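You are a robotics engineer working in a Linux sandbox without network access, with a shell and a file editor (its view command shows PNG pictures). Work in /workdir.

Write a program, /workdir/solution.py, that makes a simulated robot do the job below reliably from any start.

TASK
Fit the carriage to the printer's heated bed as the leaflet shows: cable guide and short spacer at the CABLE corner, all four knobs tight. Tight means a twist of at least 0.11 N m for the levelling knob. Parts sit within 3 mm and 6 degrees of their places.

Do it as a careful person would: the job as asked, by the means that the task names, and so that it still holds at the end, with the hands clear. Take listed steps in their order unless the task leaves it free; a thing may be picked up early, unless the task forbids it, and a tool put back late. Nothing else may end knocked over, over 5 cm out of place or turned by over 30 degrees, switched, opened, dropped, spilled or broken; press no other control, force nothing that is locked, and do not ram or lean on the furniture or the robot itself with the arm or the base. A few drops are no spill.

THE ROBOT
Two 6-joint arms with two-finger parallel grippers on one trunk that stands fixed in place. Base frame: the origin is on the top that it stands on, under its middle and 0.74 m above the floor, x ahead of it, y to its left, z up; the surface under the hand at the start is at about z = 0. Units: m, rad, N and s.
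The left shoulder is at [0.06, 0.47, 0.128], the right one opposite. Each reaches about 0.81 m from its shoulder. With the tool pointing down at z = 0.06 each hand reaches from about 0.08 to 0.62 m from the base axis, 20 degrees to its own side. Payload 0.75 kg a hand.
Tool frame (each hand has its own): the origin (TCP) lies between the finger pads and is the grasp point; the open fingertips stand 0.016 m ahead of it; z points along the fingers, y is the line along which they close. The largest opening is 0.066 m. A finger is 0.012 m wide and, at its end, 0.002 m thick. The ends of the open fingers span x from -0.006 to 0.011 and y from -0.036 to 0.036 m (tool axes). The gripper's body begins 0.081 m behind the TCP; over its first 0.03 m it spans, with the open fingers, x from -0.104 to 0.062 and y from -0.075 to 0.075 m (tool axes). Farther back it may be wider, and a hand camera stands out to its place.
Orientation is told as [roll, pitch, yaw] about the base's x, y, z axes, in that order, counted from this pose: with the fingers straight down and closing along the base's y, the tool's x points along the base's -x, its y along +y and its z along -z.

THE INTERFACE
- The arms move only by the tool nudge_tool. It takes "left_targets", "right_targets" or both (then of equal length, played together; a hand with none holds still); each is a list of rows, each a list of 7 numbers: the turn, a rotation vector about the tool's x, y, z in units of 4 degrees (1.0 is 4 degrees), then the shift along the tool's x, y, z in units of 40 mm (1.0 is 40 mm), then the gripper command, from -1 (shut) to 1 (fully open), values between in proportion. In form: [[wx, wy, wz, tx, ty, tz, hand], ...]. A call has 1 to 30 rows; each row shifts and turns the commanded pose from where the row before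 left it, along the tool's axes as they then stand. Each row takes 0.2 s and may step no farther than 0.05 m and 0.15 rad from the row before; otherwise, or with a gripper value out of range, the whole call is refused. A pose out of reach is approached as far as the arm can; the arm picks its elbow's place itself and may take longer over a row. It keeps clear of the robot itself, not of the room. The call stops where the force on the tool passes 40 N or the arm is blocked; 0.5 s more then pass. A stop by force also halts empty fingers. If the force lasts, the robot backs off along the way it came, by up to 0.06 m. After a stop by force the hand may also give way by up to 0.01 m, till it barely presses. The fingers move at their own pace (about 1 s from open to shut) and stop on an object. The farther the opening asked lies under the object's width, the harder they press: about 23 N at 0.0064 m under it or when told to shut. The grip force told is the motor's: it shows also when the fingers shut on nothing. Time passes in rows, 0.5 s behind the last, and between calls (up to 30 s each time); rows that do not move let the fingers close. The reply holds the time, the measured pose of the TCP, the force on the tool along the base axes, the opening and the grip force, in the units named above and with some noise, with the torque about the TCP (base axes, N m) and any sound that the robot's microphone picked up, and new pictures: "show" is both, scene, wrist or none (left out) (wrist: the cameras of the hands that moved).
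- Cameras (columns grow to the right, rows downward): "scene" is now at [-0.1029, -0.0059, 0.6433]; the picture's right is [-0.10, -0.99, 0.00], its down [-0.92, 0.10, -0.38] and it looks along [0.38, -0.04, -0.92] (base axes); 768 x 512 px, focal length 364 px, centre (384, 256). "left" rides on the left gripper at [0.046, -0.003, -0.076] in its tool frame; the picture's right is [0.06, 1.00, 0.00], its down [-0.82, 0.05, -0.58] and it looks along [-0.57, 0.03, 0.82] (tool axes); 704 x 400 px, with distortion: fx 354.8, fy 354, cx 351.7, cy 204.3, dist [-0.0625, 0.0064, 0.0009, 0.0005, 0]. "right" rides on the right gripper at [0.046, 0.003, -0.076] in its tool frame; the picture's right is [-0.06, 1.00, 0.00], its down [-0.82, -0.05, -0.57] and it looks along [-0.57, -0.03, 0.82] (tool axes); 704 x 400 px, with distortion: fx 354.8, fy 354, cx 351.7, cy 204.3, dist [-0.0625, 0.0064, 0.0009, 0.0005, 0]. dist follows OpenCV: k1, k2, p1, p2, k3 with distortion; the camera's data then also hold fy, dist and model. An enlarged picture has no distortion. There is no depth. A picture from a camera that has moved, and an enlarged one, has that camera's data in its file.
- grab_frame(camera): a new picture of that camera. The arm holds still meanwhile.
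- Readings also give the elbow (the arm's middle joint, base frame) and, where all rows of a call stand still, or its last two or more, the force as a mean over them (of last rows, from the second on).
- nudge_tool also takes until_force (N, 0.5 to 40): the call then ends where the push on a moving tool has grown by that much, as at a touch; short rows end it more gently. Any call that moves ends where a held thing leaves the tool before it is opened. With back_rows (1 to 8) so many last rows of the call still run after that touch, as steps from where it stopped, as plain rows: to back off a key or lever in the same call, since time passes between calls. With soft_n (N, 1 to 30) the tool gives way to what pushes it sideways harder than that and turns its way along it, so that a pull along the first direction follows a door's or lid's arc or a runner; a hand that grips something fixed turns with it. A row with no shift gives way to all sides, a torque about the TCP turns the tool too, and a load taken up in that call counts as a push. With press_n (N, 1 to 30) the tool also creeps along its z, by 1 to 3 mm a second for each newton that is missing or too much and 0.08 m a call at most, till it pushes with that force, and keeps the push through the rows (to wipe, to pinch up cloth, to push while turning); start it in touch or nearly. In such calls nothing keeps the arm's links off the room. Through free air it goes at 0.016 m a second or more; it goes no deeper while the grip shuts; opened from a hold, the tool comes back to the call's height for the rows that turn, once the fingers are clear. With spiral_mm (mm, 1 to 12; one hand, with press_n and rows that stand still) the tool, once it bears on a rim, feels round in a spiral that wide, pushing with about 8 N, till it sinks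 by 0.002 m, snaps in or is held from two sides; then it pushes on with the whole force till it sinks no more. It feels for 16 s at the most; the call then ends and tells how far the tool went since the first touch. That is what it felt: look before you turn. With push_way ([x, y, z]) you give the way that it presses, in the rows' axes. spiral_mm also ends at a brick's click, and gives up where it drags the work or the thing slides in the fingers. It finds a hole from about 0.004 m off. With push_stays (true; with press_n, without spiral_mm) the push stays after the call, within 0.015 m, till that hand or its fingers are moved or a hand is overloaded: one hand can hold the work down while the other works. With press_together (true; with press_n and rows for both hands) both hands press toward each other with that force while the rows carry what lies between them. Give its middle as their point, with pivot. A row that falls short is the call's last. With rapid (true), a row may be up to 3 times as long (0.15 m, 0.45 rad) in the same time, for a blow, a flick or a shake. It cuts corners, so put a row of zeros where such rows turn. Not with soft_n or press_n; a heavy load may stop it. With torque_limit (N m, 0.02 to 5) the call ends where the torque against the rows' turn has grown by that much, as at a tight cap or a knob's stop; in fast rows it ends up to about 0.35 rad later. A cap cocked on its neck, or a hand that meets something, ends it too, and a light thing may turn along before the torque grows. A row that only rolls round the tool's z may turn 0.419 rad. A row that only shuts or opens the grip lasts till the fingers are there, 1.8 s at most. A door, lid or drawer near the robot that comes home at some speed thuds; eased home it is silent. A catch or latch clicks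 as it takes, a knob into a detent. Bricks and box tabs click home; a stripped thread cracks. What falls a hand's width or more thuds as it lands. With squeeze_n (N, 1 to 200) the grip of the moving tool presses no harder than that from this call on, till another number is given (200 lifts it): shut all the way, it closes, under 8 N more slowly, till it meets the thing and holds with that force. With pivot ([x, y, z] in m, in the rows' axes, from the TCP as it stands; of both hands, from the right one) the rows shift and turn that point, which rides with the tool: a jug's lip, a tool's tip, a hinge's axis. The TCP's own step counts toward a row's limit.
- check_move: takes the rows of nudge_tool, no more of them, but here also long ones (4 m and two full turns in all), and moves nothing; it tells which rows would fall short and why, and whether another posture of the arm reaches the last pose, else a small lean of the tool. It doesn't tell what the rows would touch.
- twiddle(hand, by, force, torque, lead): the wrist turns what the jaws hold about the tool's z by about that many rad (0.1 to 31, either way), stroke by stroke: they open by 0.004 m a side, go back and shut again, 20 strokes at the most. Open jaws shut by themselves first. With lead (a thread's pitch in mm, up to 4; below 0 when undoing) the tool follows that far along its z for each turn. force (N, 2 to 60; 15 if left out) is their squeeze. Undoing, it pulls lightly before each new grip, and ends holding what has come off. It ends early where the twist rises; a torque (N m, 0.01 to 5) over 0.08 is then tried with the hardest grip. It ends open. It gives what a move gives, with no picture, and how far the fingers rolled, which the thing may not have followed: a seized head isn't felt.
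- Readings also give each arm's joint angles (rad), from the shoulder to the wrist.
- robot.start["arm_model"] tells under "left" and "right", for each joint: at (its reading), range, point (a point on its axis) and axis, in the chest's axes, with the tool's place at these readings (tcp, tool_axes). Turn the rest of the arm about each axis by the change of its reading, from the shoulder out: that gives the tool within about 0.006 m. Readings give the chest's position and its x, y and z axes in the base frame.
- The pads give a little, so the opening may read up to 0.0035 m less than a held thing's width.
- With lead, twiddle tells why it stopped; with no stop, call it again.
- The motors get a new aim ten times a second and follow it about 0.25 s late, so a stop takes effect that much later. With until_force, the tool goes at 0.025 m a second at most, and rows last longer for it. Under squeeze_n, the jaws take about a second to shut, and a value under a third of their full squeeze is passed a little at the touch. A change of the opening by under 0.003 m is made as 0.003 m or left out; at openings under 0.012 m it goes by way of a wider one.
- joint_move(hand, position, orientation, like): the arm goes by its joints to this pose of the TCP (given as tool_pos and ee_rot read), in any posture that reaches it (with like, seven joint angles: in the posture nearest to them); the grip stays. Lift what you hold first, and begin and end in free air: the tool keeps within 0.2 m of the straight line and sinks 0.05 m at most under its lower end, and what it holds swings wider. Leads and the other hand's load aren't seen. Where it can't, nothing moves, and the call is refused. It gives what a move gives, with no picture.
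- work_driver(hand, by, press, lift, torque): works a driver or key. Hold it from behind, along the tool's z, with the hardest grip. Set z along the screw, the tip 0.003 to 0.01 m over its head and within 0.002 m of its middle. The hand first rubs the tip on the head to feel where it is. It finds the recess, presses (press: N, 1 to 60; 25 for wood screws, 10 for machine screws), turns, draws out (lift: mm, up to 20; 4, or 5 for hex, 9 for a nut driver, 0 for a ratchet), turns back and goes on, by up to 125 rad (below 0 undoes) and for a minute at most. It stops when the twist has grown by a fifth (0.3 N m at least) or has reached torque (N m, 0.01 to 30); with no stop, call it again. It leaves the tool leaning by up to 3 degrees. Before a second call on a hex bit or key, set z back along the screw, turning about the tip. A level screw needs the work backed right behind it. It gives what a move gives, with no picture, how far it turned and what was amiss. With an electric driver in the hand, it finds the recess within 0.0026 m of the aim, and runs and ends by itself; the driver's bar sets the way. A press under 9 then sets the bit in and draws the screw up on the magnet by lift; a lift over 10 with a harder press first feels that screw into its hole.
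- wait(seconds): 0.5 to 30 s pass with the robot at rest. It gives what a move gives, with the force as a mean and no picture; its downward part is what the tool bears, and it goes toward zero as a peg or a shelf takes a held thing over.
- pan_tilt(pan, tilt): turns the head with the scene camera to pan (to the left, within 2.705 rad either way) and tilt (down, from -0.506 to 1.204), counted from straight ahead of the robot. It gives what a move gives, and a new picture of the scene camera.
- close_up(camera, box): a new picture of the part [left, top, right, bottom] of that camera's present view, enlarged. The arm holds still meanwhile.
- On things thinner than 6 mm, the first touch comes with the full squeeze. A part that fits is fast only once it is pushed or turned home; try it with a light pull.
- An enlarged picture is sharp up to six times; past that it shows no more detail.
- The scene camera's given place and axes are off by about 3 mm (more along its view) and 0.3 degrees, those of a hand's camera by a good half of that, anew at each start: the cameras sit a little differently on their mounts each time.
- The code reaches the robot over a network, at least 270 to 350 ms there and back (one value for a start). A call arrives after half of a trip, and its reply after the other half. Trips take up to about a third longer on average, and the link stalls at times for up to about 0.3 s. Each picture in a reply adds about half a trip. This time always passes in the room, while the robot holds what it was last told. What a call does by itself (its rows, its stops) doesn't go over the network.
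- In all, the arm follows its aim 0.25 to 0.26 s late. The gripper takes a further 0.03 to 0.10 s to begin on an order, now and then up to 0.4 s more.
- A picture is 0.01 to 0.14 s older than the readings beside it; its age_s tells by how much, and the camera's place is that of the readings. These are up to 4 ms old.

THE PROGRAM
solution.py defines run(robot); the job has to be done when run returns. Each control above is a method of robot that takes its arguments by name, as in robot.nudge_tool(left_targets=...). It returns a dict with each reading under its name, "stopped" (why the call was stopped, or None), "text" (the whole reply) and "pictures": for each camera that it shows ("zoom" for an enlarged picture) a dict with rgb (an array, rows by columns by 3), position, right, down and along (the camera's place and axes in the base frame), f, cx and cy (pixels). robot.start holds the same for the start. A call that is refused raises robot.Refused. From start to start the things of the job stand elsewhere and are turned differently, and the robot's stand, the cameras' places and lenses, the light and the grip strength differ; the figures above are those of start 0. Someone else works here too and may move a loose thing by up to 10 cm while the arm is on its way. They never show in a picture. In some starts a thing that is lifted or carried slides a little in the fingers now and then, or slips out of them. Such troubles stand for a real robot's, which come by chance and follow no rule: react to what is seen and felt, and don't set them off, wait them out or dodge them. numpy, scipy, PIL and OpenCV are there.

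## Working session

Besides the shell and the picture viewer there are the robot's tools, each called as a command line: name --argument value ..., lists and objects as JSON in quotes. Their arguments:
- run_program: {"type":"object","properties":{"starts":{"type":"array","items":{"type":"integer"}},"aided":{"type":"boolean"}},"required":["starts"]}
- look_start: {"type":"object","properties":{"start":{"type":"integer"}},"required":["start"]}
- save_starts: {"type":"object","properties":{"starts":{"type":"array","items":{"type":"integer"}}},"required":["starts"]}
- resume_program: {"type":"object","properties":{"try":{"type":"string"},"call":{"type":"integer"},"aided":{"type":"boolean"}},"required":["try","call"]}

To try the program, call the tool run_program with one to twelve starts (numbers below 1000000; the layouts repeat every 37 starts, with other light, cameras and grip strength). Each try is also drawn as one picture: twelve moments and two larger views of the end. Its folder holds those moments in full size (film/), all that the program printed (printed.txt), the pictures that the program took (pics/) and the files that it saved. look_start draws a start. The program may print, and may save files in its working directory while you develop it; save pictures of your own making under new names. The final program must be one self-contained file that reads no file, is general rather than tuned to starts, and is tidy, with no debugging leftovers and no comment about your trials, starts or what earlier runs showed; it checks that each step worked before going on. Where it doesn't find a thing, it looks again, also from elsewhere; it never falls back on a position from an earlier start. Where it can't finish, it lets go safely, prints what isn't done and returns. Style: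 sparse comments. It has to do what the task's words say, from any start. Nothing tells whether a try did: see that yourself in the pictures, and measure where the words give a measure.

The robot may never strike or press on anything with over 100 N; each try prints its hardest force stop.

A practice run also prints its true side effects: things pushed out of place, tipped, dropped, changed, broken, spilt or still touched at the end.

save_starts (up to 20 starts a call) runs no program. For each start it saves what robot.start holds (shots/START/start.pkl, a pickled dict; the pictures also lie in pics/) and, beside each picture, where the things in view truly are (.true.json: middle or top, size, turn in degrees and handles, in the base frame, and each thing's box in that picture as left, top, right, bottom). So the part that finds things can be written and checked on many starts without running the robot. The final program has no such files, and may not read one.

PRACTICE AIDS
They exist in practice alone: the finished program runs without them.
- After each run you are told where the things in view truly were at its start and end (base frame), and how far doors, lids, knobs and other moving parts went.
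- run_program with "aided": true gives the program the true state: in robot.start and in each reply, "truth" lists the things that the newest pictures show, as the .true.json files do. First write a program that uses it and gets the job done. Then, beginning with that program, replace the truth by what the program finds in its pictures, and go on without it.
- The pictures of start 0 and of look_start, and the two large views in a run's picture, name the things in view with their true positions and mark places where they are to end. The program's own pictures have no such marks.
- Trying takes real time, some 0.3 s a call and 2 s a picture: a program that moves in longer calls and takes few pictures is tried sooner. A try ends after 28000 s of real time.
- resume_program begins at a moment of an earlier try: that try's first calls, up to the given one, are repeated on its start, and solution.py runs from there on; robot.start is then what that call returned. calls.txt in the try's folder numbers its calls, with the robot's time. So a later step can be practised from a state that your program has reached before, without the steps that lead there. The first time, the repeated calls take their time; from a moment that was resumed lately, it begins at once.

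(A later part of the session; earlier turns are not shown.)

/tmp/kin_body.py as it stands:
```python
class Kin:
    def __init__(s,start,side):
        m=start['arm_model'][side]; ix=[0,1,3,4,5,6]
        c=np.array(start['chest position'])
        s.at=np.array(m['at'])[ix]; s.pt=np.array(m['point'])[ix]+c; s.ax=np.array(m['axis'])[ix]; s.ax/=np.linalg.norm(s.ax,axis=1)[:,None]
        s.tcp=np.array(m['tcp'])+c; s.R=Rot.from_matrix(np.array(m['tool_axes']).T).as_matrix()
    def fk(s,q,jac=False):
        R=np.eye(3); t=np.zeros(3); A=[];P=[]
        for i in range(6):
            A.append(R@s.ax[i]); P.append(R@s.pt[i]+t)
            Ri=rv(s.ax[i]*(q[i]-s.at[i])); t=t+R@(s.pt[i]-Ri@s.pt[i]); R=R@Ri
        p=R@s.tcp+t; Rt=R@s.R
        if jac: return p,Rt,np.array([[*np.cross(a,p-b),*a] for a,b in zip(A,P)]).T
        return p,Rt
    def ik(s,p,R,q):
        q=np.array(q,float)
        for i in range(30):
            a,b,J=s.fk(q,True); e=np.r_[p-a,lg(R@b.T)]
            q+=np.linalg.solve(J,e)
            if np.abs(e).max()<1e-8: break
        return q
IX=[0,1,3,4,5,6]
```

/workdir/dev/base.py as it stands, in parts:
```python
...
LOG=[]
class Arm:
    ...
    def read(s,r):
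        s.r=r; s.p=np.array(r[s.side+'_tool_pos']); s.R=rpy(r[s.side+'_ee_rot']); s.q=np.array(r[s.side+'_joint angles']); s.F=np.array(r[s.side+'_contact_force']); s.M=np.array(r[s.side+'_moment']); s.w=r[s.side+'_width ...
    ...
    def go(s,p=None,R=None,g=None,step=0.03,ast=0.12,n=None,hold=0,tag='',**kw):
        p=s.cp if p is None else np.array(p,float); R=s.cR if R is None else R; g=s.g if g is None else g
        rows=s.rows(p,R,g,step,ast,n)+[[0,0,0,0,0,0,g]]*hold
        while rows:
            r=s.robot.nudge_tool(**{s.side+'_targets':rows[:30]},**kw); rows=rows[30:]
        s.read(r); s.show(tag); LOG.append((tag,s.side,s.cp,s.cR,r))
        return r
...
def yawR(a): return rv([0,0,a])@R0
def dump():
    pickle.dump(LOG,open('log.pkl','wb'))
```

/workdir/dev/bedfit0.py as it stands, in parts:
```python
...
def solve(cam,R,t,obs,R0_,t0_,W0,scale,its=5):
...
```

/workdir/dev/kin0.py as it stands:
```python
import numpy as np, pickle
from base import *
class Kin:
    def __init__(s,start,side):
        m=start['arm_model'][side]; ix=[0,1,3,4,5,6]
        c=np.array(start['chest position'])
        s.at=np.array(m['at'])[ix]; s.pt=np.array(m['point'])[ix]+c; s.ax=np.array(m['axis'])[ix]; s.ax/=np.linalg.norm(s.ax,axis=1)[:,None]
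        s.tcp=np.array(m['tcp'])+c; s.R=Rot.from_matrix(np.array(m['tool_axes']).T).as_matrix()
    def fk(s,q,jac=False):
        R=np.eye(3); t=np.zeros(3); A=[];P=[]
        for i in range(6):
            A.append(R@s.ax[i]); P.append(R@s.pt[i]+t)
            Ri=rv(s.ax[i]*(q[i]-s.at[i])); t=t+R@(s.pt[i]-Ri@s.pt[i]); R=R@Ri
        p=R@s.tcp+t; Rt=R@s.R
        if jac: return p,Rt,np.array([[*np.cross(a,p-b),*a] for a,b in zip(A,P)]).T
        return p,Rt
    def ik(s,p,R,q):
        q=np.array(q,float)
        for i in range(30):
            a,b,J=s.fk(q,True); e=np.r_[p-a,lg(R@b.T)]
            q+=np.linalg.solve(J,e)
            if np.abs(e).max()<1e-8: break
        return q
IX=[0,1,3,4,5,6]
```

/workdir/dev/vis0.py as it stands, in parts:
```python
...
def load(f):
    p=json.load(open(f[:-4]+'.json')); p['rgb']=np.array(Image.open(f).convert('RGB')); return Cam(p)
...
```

```bash
cd /workdir; cat > dev/e4.py <<'EOF'
def slim(r):
    return {k:v for k,v in r.items()}
def run(robot):
    t0=time.time()
    T=robot.start['truth']; get=lambda n:[o for o in T if o['name']==n]
    L=Arm(robot,'left'); Rr=Arm(robot,'right'); LOG.append(('start','left',L.cp,L.cR,robot.start))
    b=get('heated bed')[0]; bed=np.array(b['centre']); bed[2]=0
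    Rr.go([0.28,-0.47,0.2],yawR(0.),show='wrist',tag='park'); L.go([0.28,0.47,0.2],yawR(0.),show='wrist',tag='park')
    r=robot.pan_tilt(pan=0.0,tilt=1.15); LOG.append(('scene',None,None,None,r)); T=r['truth']
    sc=r['pictures']['scene']
    def pj(P):
        d=np.array(P)-sc['position']; z=d@sc['along']; return [sc['cx']+sc['f']*(d@sc['right'])/z,sc['cy']+sc['f']*(d@sc['down'])/z]
    def zoom(cam,c,w,tag):
        h=w*(2/3 if cam=='scene' else 400/704)
        LOG.append((tag,cam,None,None,robot.close_up(camera=cam,box=[int(c[0]-w/2),int(c[1]-h/2),int(c[0]+w/2),int(c[1]+h/2)])))
    zoom('scene',pj(bed),210,'zbed'); zoom('scene',pj(get('bed carriage')[0]['centre']),210,'zcarr')
    zoom('scene',pj([0.3,0.26,0]),290,'ztile'); zoom('scene',pj([0.08,0.24,0]),290,'ztile')
    zoom('scene',pj(get('cable guide')[0]['centre']),128,'zguide')
    rng=np.random.default_rng(1)
    A=L; K=Kin(robot.start,'left')
    for o,yaws in [(get('cable guide')[0],(0,-1.6,-3.0)),(get('short spacer')[0],(-0.8,)),(get('long spacer')[0],(-0.8,)),(max(get('levelling knob'),key=lambda o:o['tilt']),(-1.2,))]:
        for y in yaws:
            c=o['centre']; A.go([c[0],c[1],0.115],yawR(y)); A.go([c[0],c[1],0.075],show='wrist',tag=o['name']); zoom('left',[352,100],300,'z'+o['name'])
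    A.go([0.2,0.2,0.12],yawR(-0.8))
    A.go(bed+[-0.03,0.06,0.13],yawR(-0.8)); A.go(bed+[-0.03,0.06,0.09],tag='pre',hold=2)
    q0=K.ik(A.cp,A.cR,A.q[IX]); J=K.fk(q0,True)[2]
    def play(qs,tag,**kw):
        rows=[]
        for q in qs: rows+=A.rows(*K.fk(q),1.0,n=1)
        r=robot.nudge_tool(left_targets=rows,**kw); A.read(r); LOG.append((tag,'left',A.cp,A.cR,r))
    amp=np.array([20,0,30,40,-30,0])*1e-3; amd=np.array([12,0,18,24,15,0])*1e-3
    for m in 'CEFDG':
        for i in range(12):
            d=np.r_[rng.uniform(-2,2,2)*1e-3,0,0,0,0]; q=q0+np.linalg.solve(J,d); q[1]=q0[1]
            if m=='C': qs=[q-amp,q-amp,q-amp/2,q,q]
            if m=='E': qs=[q-amp*1.5,q-amp*1.5,q,q]
            if m=='F': qs=[q-amp,q-amp,q-amp*.6,q-amp*.35,q-amp*.2,q-amp*.1,q-amp*.03,q,q]
            if m=='D': qs=[q+amd*(-1)**k*(1-k/10)*1.5 for k in range(11)]
            if m=='G': qs=[q+amd*(-1)**(k//2)*(1-(k//2)/8) for k in range(17)]
            play(qs,m,**({'show':'wrist'} if m=='C' else {}))
    for i in range(3):
        r=robot.wait(seconds=2); LOG.append(('wait','left',A.cp,A.cR,r))
    for d in ([0,0,0.02],[0.03,0,0.02],[0.03,0.03,0.01],[0.031,0.03,0.01]):
        p=A.cp+d; r=robot.joint_move(hand='left',position=list(p),orientation=[0,0,-0.8]); print('jm',r['time_s'],(np.array(r['left_tool_pos'])-p)*1e3,r['left_ee_rot'],r['text'].split('\n')[0])
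    for w in (0.4,-0.35,-0.52):
        r=robot.nudge_tool(left_targets=[[0,0,0,0,0,0,w]],show='wrist'); print(w,r['left_width'],r['time_s']); LOG.append(('width','left',None,None,r))
    print('total',time.time()-t0)
    dump()
EOF
cat dev/base.py /tmp/kin_body.py dev/e4.py | sed "s/s.read(r); s.show(tag);/s.read(r);/" > solution.py
```

```text
(no output)
```

run_program --starts '[0,1,2,8,7,11]' --aided true

```text
start 0: the program ran to its end; ended at 223 s after 99 calls; force stops 0; side effects: none; picture: runs/006_start0/film.png
truly, at the start (base frame, m): heated bed middle [0.213, 0.011, 0.019], turned -85.0 degrees; cable guide middle [0.324, 0.37, 0.015], turned 154.0 degrees; short spacer middle [0.227, 0.368, 0.015], turned 112.0 degrees; long spacer middle [0.234, 0.304, 0.017], turned -79.0 degrees; long spacer middle [0.243, 0.215, 0.017], turned -1.0 degrees; long spacer middle [0.22, 0.185, 0.017], turned -92.0 degrees; bed carriage middle [0.225, -0.272, 0.018], turned 85.0 degrees; levelling knob middle [0.161, 0.343, 0.015], turned -92.0 degrees; levelling knob middle [0.118, 0.269, 0.013], turned 28.0 degrees; levelling knob middle [0.167, 0.17, 0.015], turned 112.0 degrees; levelling knob middle [0.301, 0.21, 0.015], turned 15.0 degrees; model kit box middle [0.52, -0.43, 0.035], turned -96.0 degrees; spacer board middle [0.223, 0.266, 0.006], turned -92.0 degrees; carriage board middle [0.235, -0.231, 0.004], turned -87.0 degrees; leaflet middle [0.485, -0.055, 0.133], turned -99.0 degrees
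truly, at the end (base frame, m): heated bed middle [0.213, 0.011, 0.019], turned -85.0 degrees; cable guide middle [0.324, 0.37, 0.015], turned 154.0 degrees; short spacer middle [0.227, 0.368, 0.015], turned 112.0 degrees; long spacer middle [0.234, 0.304, 0.017], turned -79.0 degrees; long spacer middle [0.243, 0.215, 0.017], turned -1.0 degrees; long spacer middle [0.22, 0.185, 0.017], turned -92.0 degrees; bed carriage middle [0.225, -0.272, 0.018], turned 85.0 degrees; levelling knob middle [0.161, 0.343, 0.015], turned -92.0 degrees; levelling knob middle [0.118, 0.269, 0.013], turned 28.0 degrees; levelling knob middle [0.167, 0.17, 0.015], turned 112.0 degrees; levelling knob middle [0.301, 0.21, 0.015], turned 15.0 degrees; spacer board middle [0.223, 0.266, 0.006], turned -92.0 degrees; model kit box middle [0.52, -0.43, 0.035], turned -96.0 degrees; leaflet middle [0.485, -0.055, 0.133], turned -99.0 degrees; carriage board middle [0.235, -0.231, 0.004], turned -87.0 degrees
jm 214.9 [ -1.7727   3.6158 -19.1624] [0.023, 0.035, -0.801] time_s: 214.9
jm 216.0 [-3.0727  2.8158 -6.4624] [0.009, 0.011, -0.801] time_s: 216.0
jm 217.2 [ -1.4727   0.4158 -14.7624] [0.016, 0.033, -0.801] time_s: 217.2
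jm 218.3 [ -1.3727   1.6158 -15.3624] [0.018, 0.033, -0.801] time_s: 218.3
0.4 0.046 219.5
-0.35 0.0211 221.2
-0.52 0.016 222.4
total 285.63684725761414

start 1: the program ran to its end; ended at 223 s after 99 calls; force stops 0; side effects: none; picture: runs/006_start1/film.png
truly, at the start (base frame, m): heated bed middle [0.305, 0.029, 0.019], turned -85.0 degrees; cable guide middle [0.378, 0.375, 0.014], turned 75.0 degrees; short spacer middle [0.277, 0.366, 0.015], turned -90.0 degrees; long spacer middle [0.277, 0.314, 0.017], turned -90.0 degrees; long spacer middle [0.259, 0.279, 0.017], turned 6.0 degrees; long spacer middle [0.277, 0.21, 0.017], turned -90.0 degrees; bed carriage middle [0.235, -0.251, 0.018], turned -113.0 degrees; levelling knob middle [0.064, 0.321, 0.007], turned 134.0 degrees; levelling knob middle [0.206, 0.326, 0.015], turned 83.0 degrees; levelling knob middle [0.114, 0.227, 0.007], turned -72.0 degrees; levelling knob middle [0.337, 0.286, 0.015], turned 71.0 degrees; model kit box middle [0.57, -0.43, 0.035], turned -96.0 degrees; spacer board middle [0.277, 0.291, 0.006], turned -90.0 degrees; carriage board middle [0.281, -0.229, 0.004], turned -85.0 degrees
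truly, at the end (base frame, m): heated bed middle [0.305, 0.029, 0.019], turned -85.0 degrees; cable guide middle [0.378, 0.375, 0.014], turned 75.0 degrees; short spacer middle [0.277, 0.366, 0.015], turned -90.0 degrees; long spacer middle [0.277, 0.314, 0.017], turned -90.0 degrees; long spacer middle [0.259, 0.279, 0.017], turned 6.0 degrees; long spacer middle [0.277, 0.21, 0.017], turned -90.0 degrees; bed carriage middle [0.235, -0.251, 0.018], turned -113.0 degrees; levelling knob middle [0.064, 0.321, 0.007], turned 134.0 degrees; levelling knob middle [0.206, 0.326, 0.015], turned 83.0 degrees; levelling knob middle [0.114, 0.227, 0.007], turned -72.0 degrees; levelling knob middle [0.337, 0.286, 0.015], turned 71.0 degrees; spacer board middle [0.277, 0.291, 0.006], turned -90.0 degrees; leaflet middle [0.538, 0.003, 0.133], turned -90.0 degrees; carriage board middle [0.281, -0.229, 0.004], turned -85.0 degrees; model kit box middle [0.57, -0.43, 0.035], turned -96.0 degrees
jm 214.8 [ -0.1879   4.6246 -21.3552] [0.016, 0.045, -0.805] time_s: 214.8
jm 216.0 [-2.6879  2.0246 -5.5552] [0.005, 0.01, -0.799] time_s: 216.0
jm 217.2 [ -1.3879   0.6246 -16.8552] [0.009, 0.042, -0.799] time_s: 217.2
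jm 218.2 [ -2.1879   1.9246 -16.9552] [0.009, 0.04, -0.799] time_s: 218.2
0.4 0.0459 219.4
-0.35 0.0211 221.0
-0.52 0.0159 222.4
total 309.01457166671753

start 2: the program ran to its end; ended at 224 s after 99 calls; force stops 0; side effects: none; picture: runs/006_start2/film.png
truly, at the start (base frame, m): heated bed middle [0.244, -0.032, 0.019], turned -91.0 degrees; cable guide middle [0.293, 0.285, 0.018], turned -90.0 degrees; short spacer middle [0.192, 0.289, 0.015], turned 121.0 degrees; long spacer middle [0.23, 0.238, 0.017], turned -90.0 degrees; long spacer middle [0.203, 0.191, 0.017], turned -180.0 degrees; long spacer middle [0.231, 0.151, 0.017], turned 22.0 degrees; bed carriage middle [0.228, -0.269, 0.018], turned -103.0 degrees; levelling knob middle [0.047, 0.199, 0.007], turned 163.0 degrees; levelling knob middle [0.151, 0.229, 0.015], turned 145.0 degrees; levelling knob middle [0.164, 0.129, 0.015], turned -111.0 degrees; levelling knob middle [0.31, 0.202, 0.015], turned 36.0 degrees; leaflet middle [0.496, -0.073, 0.133], turned -96.0 degrees; spacer board middle [0.23, 0.215, 0.006], turned -90.0 degrees; carriage board middle [0.228, -0.269, 0.004], turned -103.0 degrees
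truly, at the end (base frame, m): heated bed middle [0.244, -0.032, 0.019], turned -91.0 degrees; cable guide middle [0.293, 0.285, 0.018], turned -90.0 degrees; short spacer middle [0.192, 0.289, 0.015], turned 121.0 degrees; long spacer middle [0.23, 0.238, 0.017], turned -90.0 degrees; long spacer middle [0.203, 0.191, 0.017], turned -180.0 degrees; long spacer middle [0.231, 0.151, 0.017], turned 22.0 degrees; bed carriage middle [0.228, -0.269, 0.018], turned -103.0 degrees; levelling knob middle [0.047, 0.199, 0.007], turned 163.0 degrees; levelling knob middle [0.151, 0.229, 0.015], turned 145.0 degrees; levelling knob middle [0.164, 0.129, 0.015], turned -111.0 degrees; levelling knob middle [0.31, 0.202, 0.015], turned 36.0 degrees; spacer board middle [0.23, 0.215, 0.006], turned -90.0 degrees; leaflet middle [0.496, -0.073, 0.133], turned -96.0 degrees; carriage board middle [0.228, -0.269, 0.004], turned -103.0 degrees; model kit box middle [0.52, -0.48, 0.035], turned -96.0 degrees
jm 215.6 [ -1.576    3.421  -14.0976] [0.014, 0.027, -0.803] time_s: 215.6
jm 216.7 [-2.476   2.521  -6.1976] [0.005, 0.012, -0.803] time_s: 216.7
jm 218.0 [ -1.076    0.921  -18.3976] [0.014, 0.04, -0.803] time_s: 218.0
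jm 219.0 [ -2.176    1.721  -18.3976] [0.014, 0.04, -0.803] time_s: 219.0
0.4 0.0461 220.3
-0.35 0.0211 221.9
-0.52 0.016 223.3
total 311.1035101413727

start 8: the program ran to its end; ended at 233 s after 99 calls; force stops 0; side effects: none; picture: runs/006_start8/film.png
truly, at the start (base frame, m): heated bed middle [0.231, 0.005, 0.019], turned -93.0 degrees; cable guide middle [0.303, 0.352, 0.018], turned -154.0 degrees; short spacer middle [0.23, 0.34, 0.015], turned -90.0 degrees; long spacer middle [0.276, 0.279, 0.017], turned 129.0 degrees; long spacer middle [0.211, 0.228, 0.017], turned -145.0 degrees; long spacer middle [0.253, 0.142, 0.009], turned -71.0 degrees; bed carriage middle [0.194, -0.277, 0.018], turned -20.0 degrees; levelling knob middle [0.165, 0.34, 0.015], turned -90.0 degrees; levelling knob middle [0.122, 0.277, 0.012], turned 26.0 degrees; levelling knob middle [0.165, 0.19, 0.015], turned -90.0 degrees; levelling knob middle [0.292, 0.22, 0.015], turned -90.0 degrees; leaflet middle [0.495, -0.032, 0.133], turned -85.0 degrees; spacer board middle [0.23, 0.265, 0.006], turned -90.0 degrees; carriage board middle [0.229, -0.254, 0.004], turned -107.0 degrees
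truly, at the end (base frame, m): heated bed middle [0.231, 0.005, 0.019], turned -93.0 degrees; cable guide middle [0.303, 0.352, 0.018], turned -154.0 degrees; short spacer middle [0.253, 0.266, 0.015], turned -90.0 degrees; long spacer middle [0.276, 0.279, 0.017], turned 129.0 degrees; long spacer middle [0.211, 0.228, 0.017], turned -145.0 degrees; long spacer middle [0.253, 0.142, 0.009], turned -71.0 degrees; bed carriage middle [0.194, -0.277, 0.018], turned -20.0 degrees; levelling knob middle [0.165, 0.34, 0.015], turned -90.0 degrees; levelling knob middle [0.122, 0.277, 0.012], turned 26.0 degrees; levelling knob middle [0.165, 0.19, 0.015], turned -90.0 degrees; levelling knob middle [0.292, 0.22, 0.015], turned -90.0 degrees; spacer board middle [0.23, 0.265, 0.006], turned -90.0 degrees; leaflet middle [0.495, -0.032, 0.133], turned -85.0 degrees; model kit box middle [0.52, -0.43, 0.035], turned -96.0 degrees; carriage board middle [0.229, -0.254, 0.004], turned -107.0 degrees
jm 224.4 [ -1.875    4.0179 -17.6091] [0.019, 0.036, -0.803] time_s: 224.4
jm 225.6 [-2.775   2.3179 -5.0091] [0.007, 0.01, -0.803] time_s: 225.6
jm 226.8 [ -1.575    0.5179 -15.7091] [0.016, 0.04, -0.803] time_s: 226.8
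jm 228.0 [ -1.475    1.7179 -15.9091] [0.016, 0.04, -0.803] time_s: 228.0
0.4 0.046 229.5
-0.35 0.021 231.2
-0.52 0.016 232.4
total 324.8142795562744

start 7: the program ran to its end; ended at 225 s after 99 calls; force stops 0; side effects: none; picture: runs/006_start7/film.png
truly, at the start (base frame, m): heated bed middle [0.277, -0.035, 0.019], turned -89.0 degrees; cable guide middle [0.373, 0.347, 0.011], turned -140.0 degrees; short spacer middle [0.23, 0.303, 0.015], turned 147.0 degrees; long spacer middle [0.28, 0.238, 0.017], turned -90.0 degrees; long spacer middle [0.28, 0.186, 0.017], turned -90.0 degrees; long spacer middle [0.306, 0.096, 0.009], turned 45.0 degrees; bed carriage middle [0.267, -0.311, 0.018], turned -20.0 degrees; levelling knob middle [0.123, 0.298, 0.007], turned -136.0 degrees; levelling knob middle [0.215, 0.215, 0.015], turned -90.0 degrees; levelling knob middle [0.166, 0.131, 0.008], turned -70.0 degrees; levelling knob middle [0.342, 0.17, 0.015], turned -90.0 degrees; spacer board middle [0.28, 0.215, 0.006], turned -90.0 degrees; leaflet middle [0.556, 0.022, 0.133], turned -90.0 degrees; carriage board middle [0.28, -0.304, 0.004], turned -85.0 degrees
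truly, at the end (base frame, m): heated bed middle [0.277, -0.035, 0.019], turned -89.0 degrees; cable guide middle [0.373, 0.347, 0.011], turned -140.0 degrees; short spacer middle [0.23, 0.303, 0.015], turned 147.0 degrees; long spacer middle [0.28, 0.238, 0.017], turned -90.0 degrees; long spacer middle [0.28, 0.186, 0.017], turned -90.0 degrees; long spacer middle [0.306, 0.096, 0.009], turned 45.0 degrees; bed carriage middle [0.267, -0.311, 0.018], turned -20.0 degrees; levelling knob middle [0.123, 0.298, 0.007], turned -136.0 degrees; levelling knob middle [0.215, 0.215, 0.015], turned -90.0 degrees; levelling knob middle [0.166, 0.131, 0.008], turned -70.0 degrees; levelling knob middle [0.342, 0.17, 0.015], turned -90.0 degrees; spacer board middle [0.28, 0.215, 0.006], turned -90.0 degrees; carriage board middle [0.28, -0.304, 0.004], turned -85.0 degrees; leaflet middle [0.556, 0.022, 0.133], turned -90.0 degrees; model kit box middle [0.57, -0.48, 0.035], turned -96.0 degrees
jm 217.5 [ -0.7814   2.526  -12.7017] [0.014, 0.025, -0.803] time_s: 217.5
jm 218.6 [-2.3814  2.226  -7.0017] [0.007, 0.01, -0.798] time_s: 218.6
jm 219.8 [ -2.0814   1.226  -19.7017] [0.016, 0.042, -0.797] time_s: 219.8
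jm 220.9 [ -2.1814   2.326  -19.9017] [0.016, 0.042, -0.797] time_s: 220.9
0.4 0.046 222.3
-0.35 0.0211 223.9
-0.52 0.016 225.1
total 315.3012306690216

start 11: the program ran to its end; ended at 234 s after 99 calls; force stops 0; side effects: none; picture: runs/006_start11/film.png
truly, at the start (base frame, m): heated bed middle [0.274, -0.044, 0.019], turned -90.0 degrees; cable guide middle [0.363, 0.271, 0.018], turned -100.0 degrees; short spacer middle [0.307, 0.318, 0.015], turned -37.0 degrees; long spacer middle [0.274, 0.247, 0.017], turned 170.0 degrees; long spacer middle [0.318, 0.206, 0.017], turned 179.0 degrees; long spacer middle [0.255, 0.126, 0.017], turned -50.0 degrees; bed carriage middle [0.218, -0.301, 0.018], turned 148.0 degrees; levelling knob middle [0.238, 0.299, 0.015], turned -100.0 degrees; levelling knob middle [0.195, 0.229, 0.015], turned -75.0 degrees; levelling knob middle [0.168, 0.144, 0.012], turned -172.0 degrees; levelling knob middle [0.374, 0.145, 0.015], turned 154.0 degrees; spacer board middle [0.289, 0.214, 0.006], turned -100.0 degrees; leaflet middle [0.551, 0.081, 0.133], turned -86.0 degrees; carriage board middle [0.266, -0.285, 0.004], turned -88.0 degrees
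truly, at the end (base frame, m): heated bed middle [0.274, -0.044, 0.019], turned -90.0 degrees; cable guide middle [0.363, 0.271, 0.018], turned -100.0 degrees; short spacer middle [0.307, 0.318, 0.015], turned -37.0 degrees; long spacer middle [0.274, 0.247, 0.017], turned 170.0 degrees; long spacer middle [0.318, 0.206, 0.017], turned 179.0 degrees; long spacer middle [0.255, 0.126, 0.017], turned -50.0 degrees; bed carriage middle [0.218, -0.301, 0.018], turned 148.0 degrees; levelling knob middle [0.238, 0.299, 0.015], turned -100.0 degrees; levelling knob middle [0.195, 0.229, 0.015], turned -75.0 degrees; levelling knob middle [0.168, 0.144, 0.012], turned -172.0 degrees; levelling knob middle [0.374, 0.145, 0.015], turned 154.0 degrees; spacer board middle [0.289, 0.214, 0.006], turned -100.0 degrees; leaflet middle [0.551, 0.081, 0.133], turned -86.0 degrees; carriage board middle [0.266, -0.285, 0.004], turned -88.0 degrees; model kit box middle [0.57, -0.48, 0.035], turned -96.0 degrees
jm 226.0 [ -2.2808   2.0264 -13.9169] [0.008, 0.023, -0.801] time_s: 226.0
jm 227.2 [-2.5808  2.4264 -7.0169] [0.002, 0.012, -0.801] time_s: 227.2
jm 228.5 [ -2.4808   0.9264 -20.7169] [0.015, 0.045, -0.799] time_s: 228.5
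jm 229.5 [ -2.8808   1.8264 -20.2169] [0.016, 0.045, -0.801] time_s: 229.5
0.4 0.0461 231.1
-0.35 0.021 232.6
-0.52 0.016 234.1
total 296.458548784256
```

```bash
cd /workdir/dev; python3 - <<'EOF'
from kin0 import *
import glob
for d in sorted(glob.glob('../runs/006*')):
    L=pickle.load(open(d+'/log.pkl','rb')); K=Kin(L[0][4],'left'); print(d)
    for m in ['C','E','F','D','G']:
        E=[];P=[]
        for tag,side,cp,cR,r in L:
            if tag==m:
                q=np.array(r['left_joint angles'])[IX]; E.append((K.ik(cp,cR,q)-q)*1e3); P.append((np.array(r['left_tool_pos'])-cp)*1e3)
        E=np.array(E)[1:];P=np.array(P)[1:]
        print('  ',m,'mean',E.mean(0).round(),'sd',E.std(0).round(1),'xyz sd',P.std(0).round(2))
    print('  wait',[np.round((np.array(l[4]['left_tool_pos'])-l[2])*1e3,1).tolist() for l in L if l[0]=='wait'])
EOF
cat ../runs/006_start0/printed.txt
```

```text
../runs/006_start0
   C mean [ -2.  -2.   1.  18.  -4. -10.] sd [2.3 1.5 3.5 2.1 2.9 2. ] xyz sd [1.04 0.59 1.49]
   E mean [ -1.  -4.   3.  19.  -7. -10.] sd [2.4 0.6 3.3 1.9 2.7 2.4] xyz sd [0.97 1.13 0.87]
   F mean [ -2.  -7.   5.  18.  -6. -11.] sd [1.4 1.  2.7 2.7 2.5 2.1] xyz sd [0.65 0.47 0.57]
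   D mean [-4. -8.  3. 16. -7. -8.] sd [1.3 0.3 3.  1.2 1.8 2.4] xyz sd [0.68 0.69 0.74]
   G mean [ -4. -10.   7.  15. -11.  -7.] sd [1.3 0.6 3.4 1.7 2.9 1.5] xyz sd [0.53 0.74 0.77]
  wait [[1.2, -0.4, -1.8], [1.1, -0.6, -1.7], [0.9, -0.6, -1.7]]
../runs/006_start1
   C mean [ 2. -2. 10. 11. -9. -4.] sd [2.4 1.6 4.2 2.1 2.6 2.9] xyz sd [0.45 1.06 1.  ]
   E mean [ 2. -7. 11.  9. -6. -3.] sd [2.4 1.3 7.3 1.5 5.  3.2] xyz sd [1.3  0.85 1.84]
   F mean [  3. -10.   9.  12.  -4.  -3.] sd [1.1 1.  2.  1.1 3.4 1.5] xyz sd [0.56 0.32 0.85]
   D mean [  3. -14.  -0.   6.   6.   4.] sd [1.6 1.  3.7 1.  3.5 1.5] xyz sd [0.63 0.56 1.2 ]
   G mean [  3. -17.  -2.   7.  10.   4.] sd [1.2 1.  2.1 2.6 2.4 2. ] xyz sd [0.48 0.48 0.76]
  wait [[3.6, 0.3, -8.2], [3.7, 0.2, -8.2], [3.7, 0.1, -8.2]]
../runs/006_start11
   C mean [ 2.  1.  7. 13. -7. -2.] sd [1.3 1.5 2.5 1.8 2.7 1.2] xyz sd [0.35 0.35 0.69]
   E mean [ 3. -2. 10. 12. -9. -2.] sd [1.4 1.  1.6 2.1 3.3 1.3] xyz sd [0.63 0.38 0.71]
   F mean [-0. -5.  5. 14. -4. -5.] sd [1.  0.6 3.5 2.3 3.  1.6] xyz sd [0.47 0.3  1.1 ]
   D mean [-3. -5. -6. 12.  1. -4.] sd [1.1 0.8 2.2 0.9 2.4 1.2] xyz sd [0.63 0.66 0.61]
   G mean [-2. -3. -8. 13.  2. -4.] sd [1.2 0.  2.2 1.3 2.1 1.5] xyz sd [0.44 0.74 0.61]
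  wait [[-0.1, 2.2, -4.4], [0.0, 2.1, -4.2], [0.0, 2.0, -4.1]]
../runs/006_start2
   C mean [ 0. -2.  5. 15. -6. -5.] sd [1.4 1.  4.7 2.1 4.2 1.2] xyz sd [0.61 0.57 1.36]
   E mean [-2. -4.  7. 16. -8. -8.] sd [1.3 0.8 5.7 1.4 5.2 1.1] xyz sd [0.68 0.9  1.6 ]
   F mean [-2. -6.  6. 14. -6. -8.] sd [1.4 0.8 3.  2.4 2.2 2.1] xyz sd [0.55 0.38 0.84]
   D mean [ -5.  -7. -10.  12.   3.  -8.] sd [1.5 0.6 4.4 0.9 2.4 2. ] xyz sd [0.7  1.02 1.17]
   G mean [ -6.  -4. -13.  13.   5.  -8.] sd [1.2 0.9 3.  2.  2.3 1.6] xyz sd [0.32 0.95 0.66]
  wait [[-1.2, 3.2, -5.4], [-1.2, 3.1, -5.3], [-1.2, 3.1, -5.2]]
../runs/006_start7
   C mean [ 0. -3.  9. 14. -8. -5.] sd [1.1 1.5 3.2 2.  2.5 2. ] xyz sd [0.35 0.56 1.37]
   E mean [-2. -6. 10. 14. -9. -6.] sd [2.2 0.8 6.4 2.1 5.1 3. ] xyz sd [0.83 0.77 1.77]
   F mean [-1. -6.  3. 15. -5. -5.] sd [0.8 0.  1.8 2.4 1.7 1.8] xyz sd [0.42 0.44 0.57]
   D mean [-3. -6. -8. 12.  1. -3.] sd [0.8 0.  5.  1.5 2.7 1.6] xyz sd [0.55 0.9  1.33]
   G mean [ -2.  -5. -11.  12.   3.  -2.] sd [1.2 0.6 4.3 1.3 2.8 2.3] xyz sd [0.72 0.79 1.24]
  wait [[0.7, 2.8, -4.7], [0.6, 2.7, -4.6], [0.5, 2.7, -4.6]]
../runs/006_start8
   C mean [-0. -8.  6. 19. -6. -9.] sd [2.  0.5 3.4 2.5 2.9 2.7] xyz sd [0.66 0.84 0.84]
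   E mean [ -1. -10.  12.  18.  -9.  -8.] sd [2.8 1.  5.  2.1 4.5 2.1] xyz sd [1.   0.87 1.42]
   F mean [  1. -11.   2.  19.  -3.  -8.] sd [1.5 1.  4.7 1.4 3.5 1.8] xyz sd [0.37 1.   1.34]
   D mean [ -0. -10.  -8.  15.   2.  -3.] sd [1.7 1.  4.3 1.5 3.6 1.6] xyz sd [0.73 1.23 1.16]
   G mean [ -2.  -9. -13.  15.   7.  -4.] sd [2.2 0.  4.4 1.8 3.2 2.5] xyz sd [0.75 0.98 1.06]
  wait [[0.5, 2.9, -7.9], [0.6, 3.1, -7.9], [0.6, 2.9, -8.0]]
jm 214.9 [ -1.7727   3.6158 -19.1624] [0.023, 0.035, -0.801] time_s: 214.9
jm 216.0 [-3.0727  2.8158 -6.4624] [0.009, 0.011, -0.801] time_s: 216.0
jm 217.2 [ -1.4727   0.4158 -14.7624] [0.016, 0.033, -0.801] time_s: 217.2
jm 218.3 [ -1.3727   1.6158 -15.3624] [0.018, 0.033, -0.801] time_s: 218.3
0.4 0.046 219.5
-0.35 0.0211 221.2
-0.52 0.016 222.4
total 285.63684725761414
```

```bash
cd /workdir; ls; ls dev runs; wc -l dev/*.py; cat dev/base.py dev/kin0.py dev/vis0.py
```

```text
dev
pics
runs
shots
solution.py
start0
dev:
base.py
bedfit0.py
e1.py
e2.py
e3.py
e4.py
kin0.py
mont.py
t1.py
t2.py
t3.py
vis0.py

runs:
002_start0
003_start0
004_start0
004_start12
005_start0
005_start12
005_start17
005_start19
005_start3
005_start8
006_start0
006_start1
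006_start11
006_start2
006_start7
006_start8
   33 dev/base.py
   94 dev/bedfit0.py
   20 dev/e1.py
   33 dev/e2.py
   29 dev/e3.py
   48 dev/e4.py
   24 dev/kin0.py
   13 dev/mont.py
   19 dev/t1.py
   24 dev/t2.py
   24 dev/t3.py
   34 dev/vis0.py
  395 total
import numpy as np, pickle, os, time
from scipy.spatial.transform import Rotation as Rot
np.set_printoptions(precision=4, suppress=True, linewidth=200)
R0=np.diag([-1.,1,-1])
def rpy(v): return Rot.from_euler('xyz',v).as_matrix()@R0
def rv(v): return Rot.from_rotvec(v).as_matrix()
def lg(R): return Rot.from_matrix(R).as_rotvec()
LOG=[]
class Arm:
    def __init__(s,robot,side):
        s.robot=robot; s.side=side; s.read(robot.start); s.cp=s.p.copy(); s.cR=s.R.copy(); s.g=1.0
    def read(s,r):
        s.r=r; s.p=np.array(r[s.side+'_tool_pos']); s.R=rpy(r[s.side+'_ee_rot']); s.q=np.array(r[s.side+'_joint angles']); s.F=np.array(r[s.side+'_contact_force']); s.M=np.array(r[s.side+'_moment']); s.w=r[s.side+'_width']
    def rows(s,p,R,g,step=0.03,ast=0.12,n=None):
        w=lg(s.cR.T@R); d=p-s.cp
        n=n or max(1,int(np.ceil(max(np.linalg.norm(d)/step,np.linalg.norm(w)/ast))))
        out=[];Rc=s.cR
        for i in range(n):
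            out.append([*(w/n/np.radians(4)),*(Rc.T@d/n/0.04),g]); Rc=Rc@rv(w/n)
        s.cp=np.array(p,float); s.cR=R; s.g=g
        return [[float(x) for x in r] for r in out]
    def go(s,p=None,R=None,g=None,step=0.03,ast=0.12,n=None,hold=0,tag='',**kw):
        p=s.cp if p is None else np.array(p,float); R=s.cR if R is None else R; g=s.g if g is None else g
        rows=s.rows(p,R,g,step,ast,n)+[[0,0,0,0,0,0,g]]*hold
        while rows:
            r=s.robot.nudge_tool(**{s.side+'_targets':rows[:30]},**kw); rows=rows[30:]
        s.read(r); s.show(tag); LOG.append((tag,s.side,s.cp,s.cR,r))
        return r
    def show(s,tag=''):
        print(tag,s.side,'t',s.r['time_s'],'p',s.p,'err mm',np.round((s.p-s.cp)*1e3,1),'rot deg',np.round(np.degrees(lg(s.R@s.cR.T)),2),'F',s.F,'M',s.M,'w',s.w,'q',s.q,s.r['stopped'] or '')
def yawR(a): return rv([0,0,a])@R0
def dump():
    pickle.dump(LOG,open('log.pkl','wb'))
import numpy as np, pickle
from base import *
class Kin:
    def __init__(s,start,side):
        m=start['arm_model'][side]; ix=[0,1,3,4,5,6]
        c=np.array(start['chest position'])
        s.at=np.array(m['at'])[ix]; s.pt=np.array(m['point'])[ix]+c; s.ax=np.array(m['axis'])[ix]; s.ax/=np.linalg.norm(s.ax,axis=1)[:,None]
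        s.tcp=np.array(m['tcp'])+c; s.R=Rot.from_matrix(np.array(m['tool_axes']).T).as_matrix()
    def fk(s,q,jac=False):
        R=np.eye(3); t=np.zeros(3); A=[];P=[]
        for i in range(6):
            A.append(R@s.ax[i]); P.append(R@s.pt[i]+t)
            Ri=rv(s.ax[i]*(q[i]-s.at[i])); t=t+R@(s.pt[i]-Ri@s.pt[i]); R=R@Ri
        p=R@s.tcp+t; Rt=R@s.R
        if jac: return p,Rt,np.array([[*np.cross(a,p-b),*a] for a,b in zip(A,P)]).T
        return p,Rt
    def ik(s,p,R,q):
        q=np.array(q,float)
        for i in range(30):
            a,b,J=s.fk(q,True); e=np.r_[p-a,lg(R@b.T)]
            q+=np.linalg.solve(J,e)
            if np.abs(e).max()<1e-8: break
        return q
IX=[0,1,3,4,5,6]
import numpy as np, cv2, json, pickle
from PIL import Image
from base import *
class Cam:
    def __init__(s,p):
        s.rgb=np.asarray(p['rgb']); s.o=np.array(p['position'],float)
        s.R=Rot.from_matrix(np.array([p['right'],p['down'],p['along']]).T).as_matrix()
        s.f=np.array([p['f'],p.get('fy',p['f'])]); s.c=np.array([p['cx'],p['cy']]); s.k=np.array(p.get('dist',[0]*5),float)
    def px(s,X):
        x=X[...,:2]/X[...,2:]; r2=np.minimum((x**2).sum(-1,keepdims=True),2.5); k=s.k
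        a,b=x[...,:1],x[...,1:]
        x=x*(1+k[0]*r2+k[1]*r2*r2)+np.concatenate([2*k[2]*a*b+k[3]*(r2+2*a*a),k[2]*(r2+2*b*b)+2*k[3]*a*b],-1)
        return x*s.f+s.c-0.5
    def proj(s,P): return s.px((np.asarray(P,float)-s.o)@s.R)
    def ray(s,uv):
        uv=np.asarray(uv,float); x=(uv+0.5-s.c)/s.f; X=np.concatenate([x,np.ones_like(x[...,:1])],-1)
        for i in range(8): X[...,:2]+=(uv-s.px(X))/s.f
        return X@s.R.T
    def plane(s,uv,z):
        d=s.ray(uv); return s.o+d*((z-s.o[2])/d[...,2:])
def load(f):
    p=json.load(open(f[:-4]+'.json')); p['rgb']=np.array(Image.open(f).convert('RGB')); return Cam(p)
def rect(c,org,yaw,half,res):
    n=int(2*half/res); g=(np.arange(n)+0.5)*res-half
    X,Y=np.meshgrid(g,-g); P=np.stack([X,Y,0*X],-1)@rv([0,0,yaw]).T+org
    uv=c.proj(P).astype(np.float32)
    return cv2.remap(c.rgb,uv[...,0],uv[...,1],cv2.INTER_CUBIC)
def grid(im,half,res,step=0.01):
    im=im.copy()
    for v in np.arange(-round(half/step),round(half/step)+1)*step:
        k=int((v+half)/res); ov=im.copy()
        cv2.line(ov,(k,0),(k,im.shape[0]),(0,255,0),1); cv2.line(ov,(0,k),(im.shape[1],k),(0,255,0),1); im=cv2.addWeighted(ov,0.3,im,0.7,0)
        cv2.putText(im,str(round(v*1000)),(k+1,10),0,0.33,(255,255,0)); cv2.putText(im,str(-round(v*1000)),(0,k-1),0,0.33,(255,255,0))
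    return im
```

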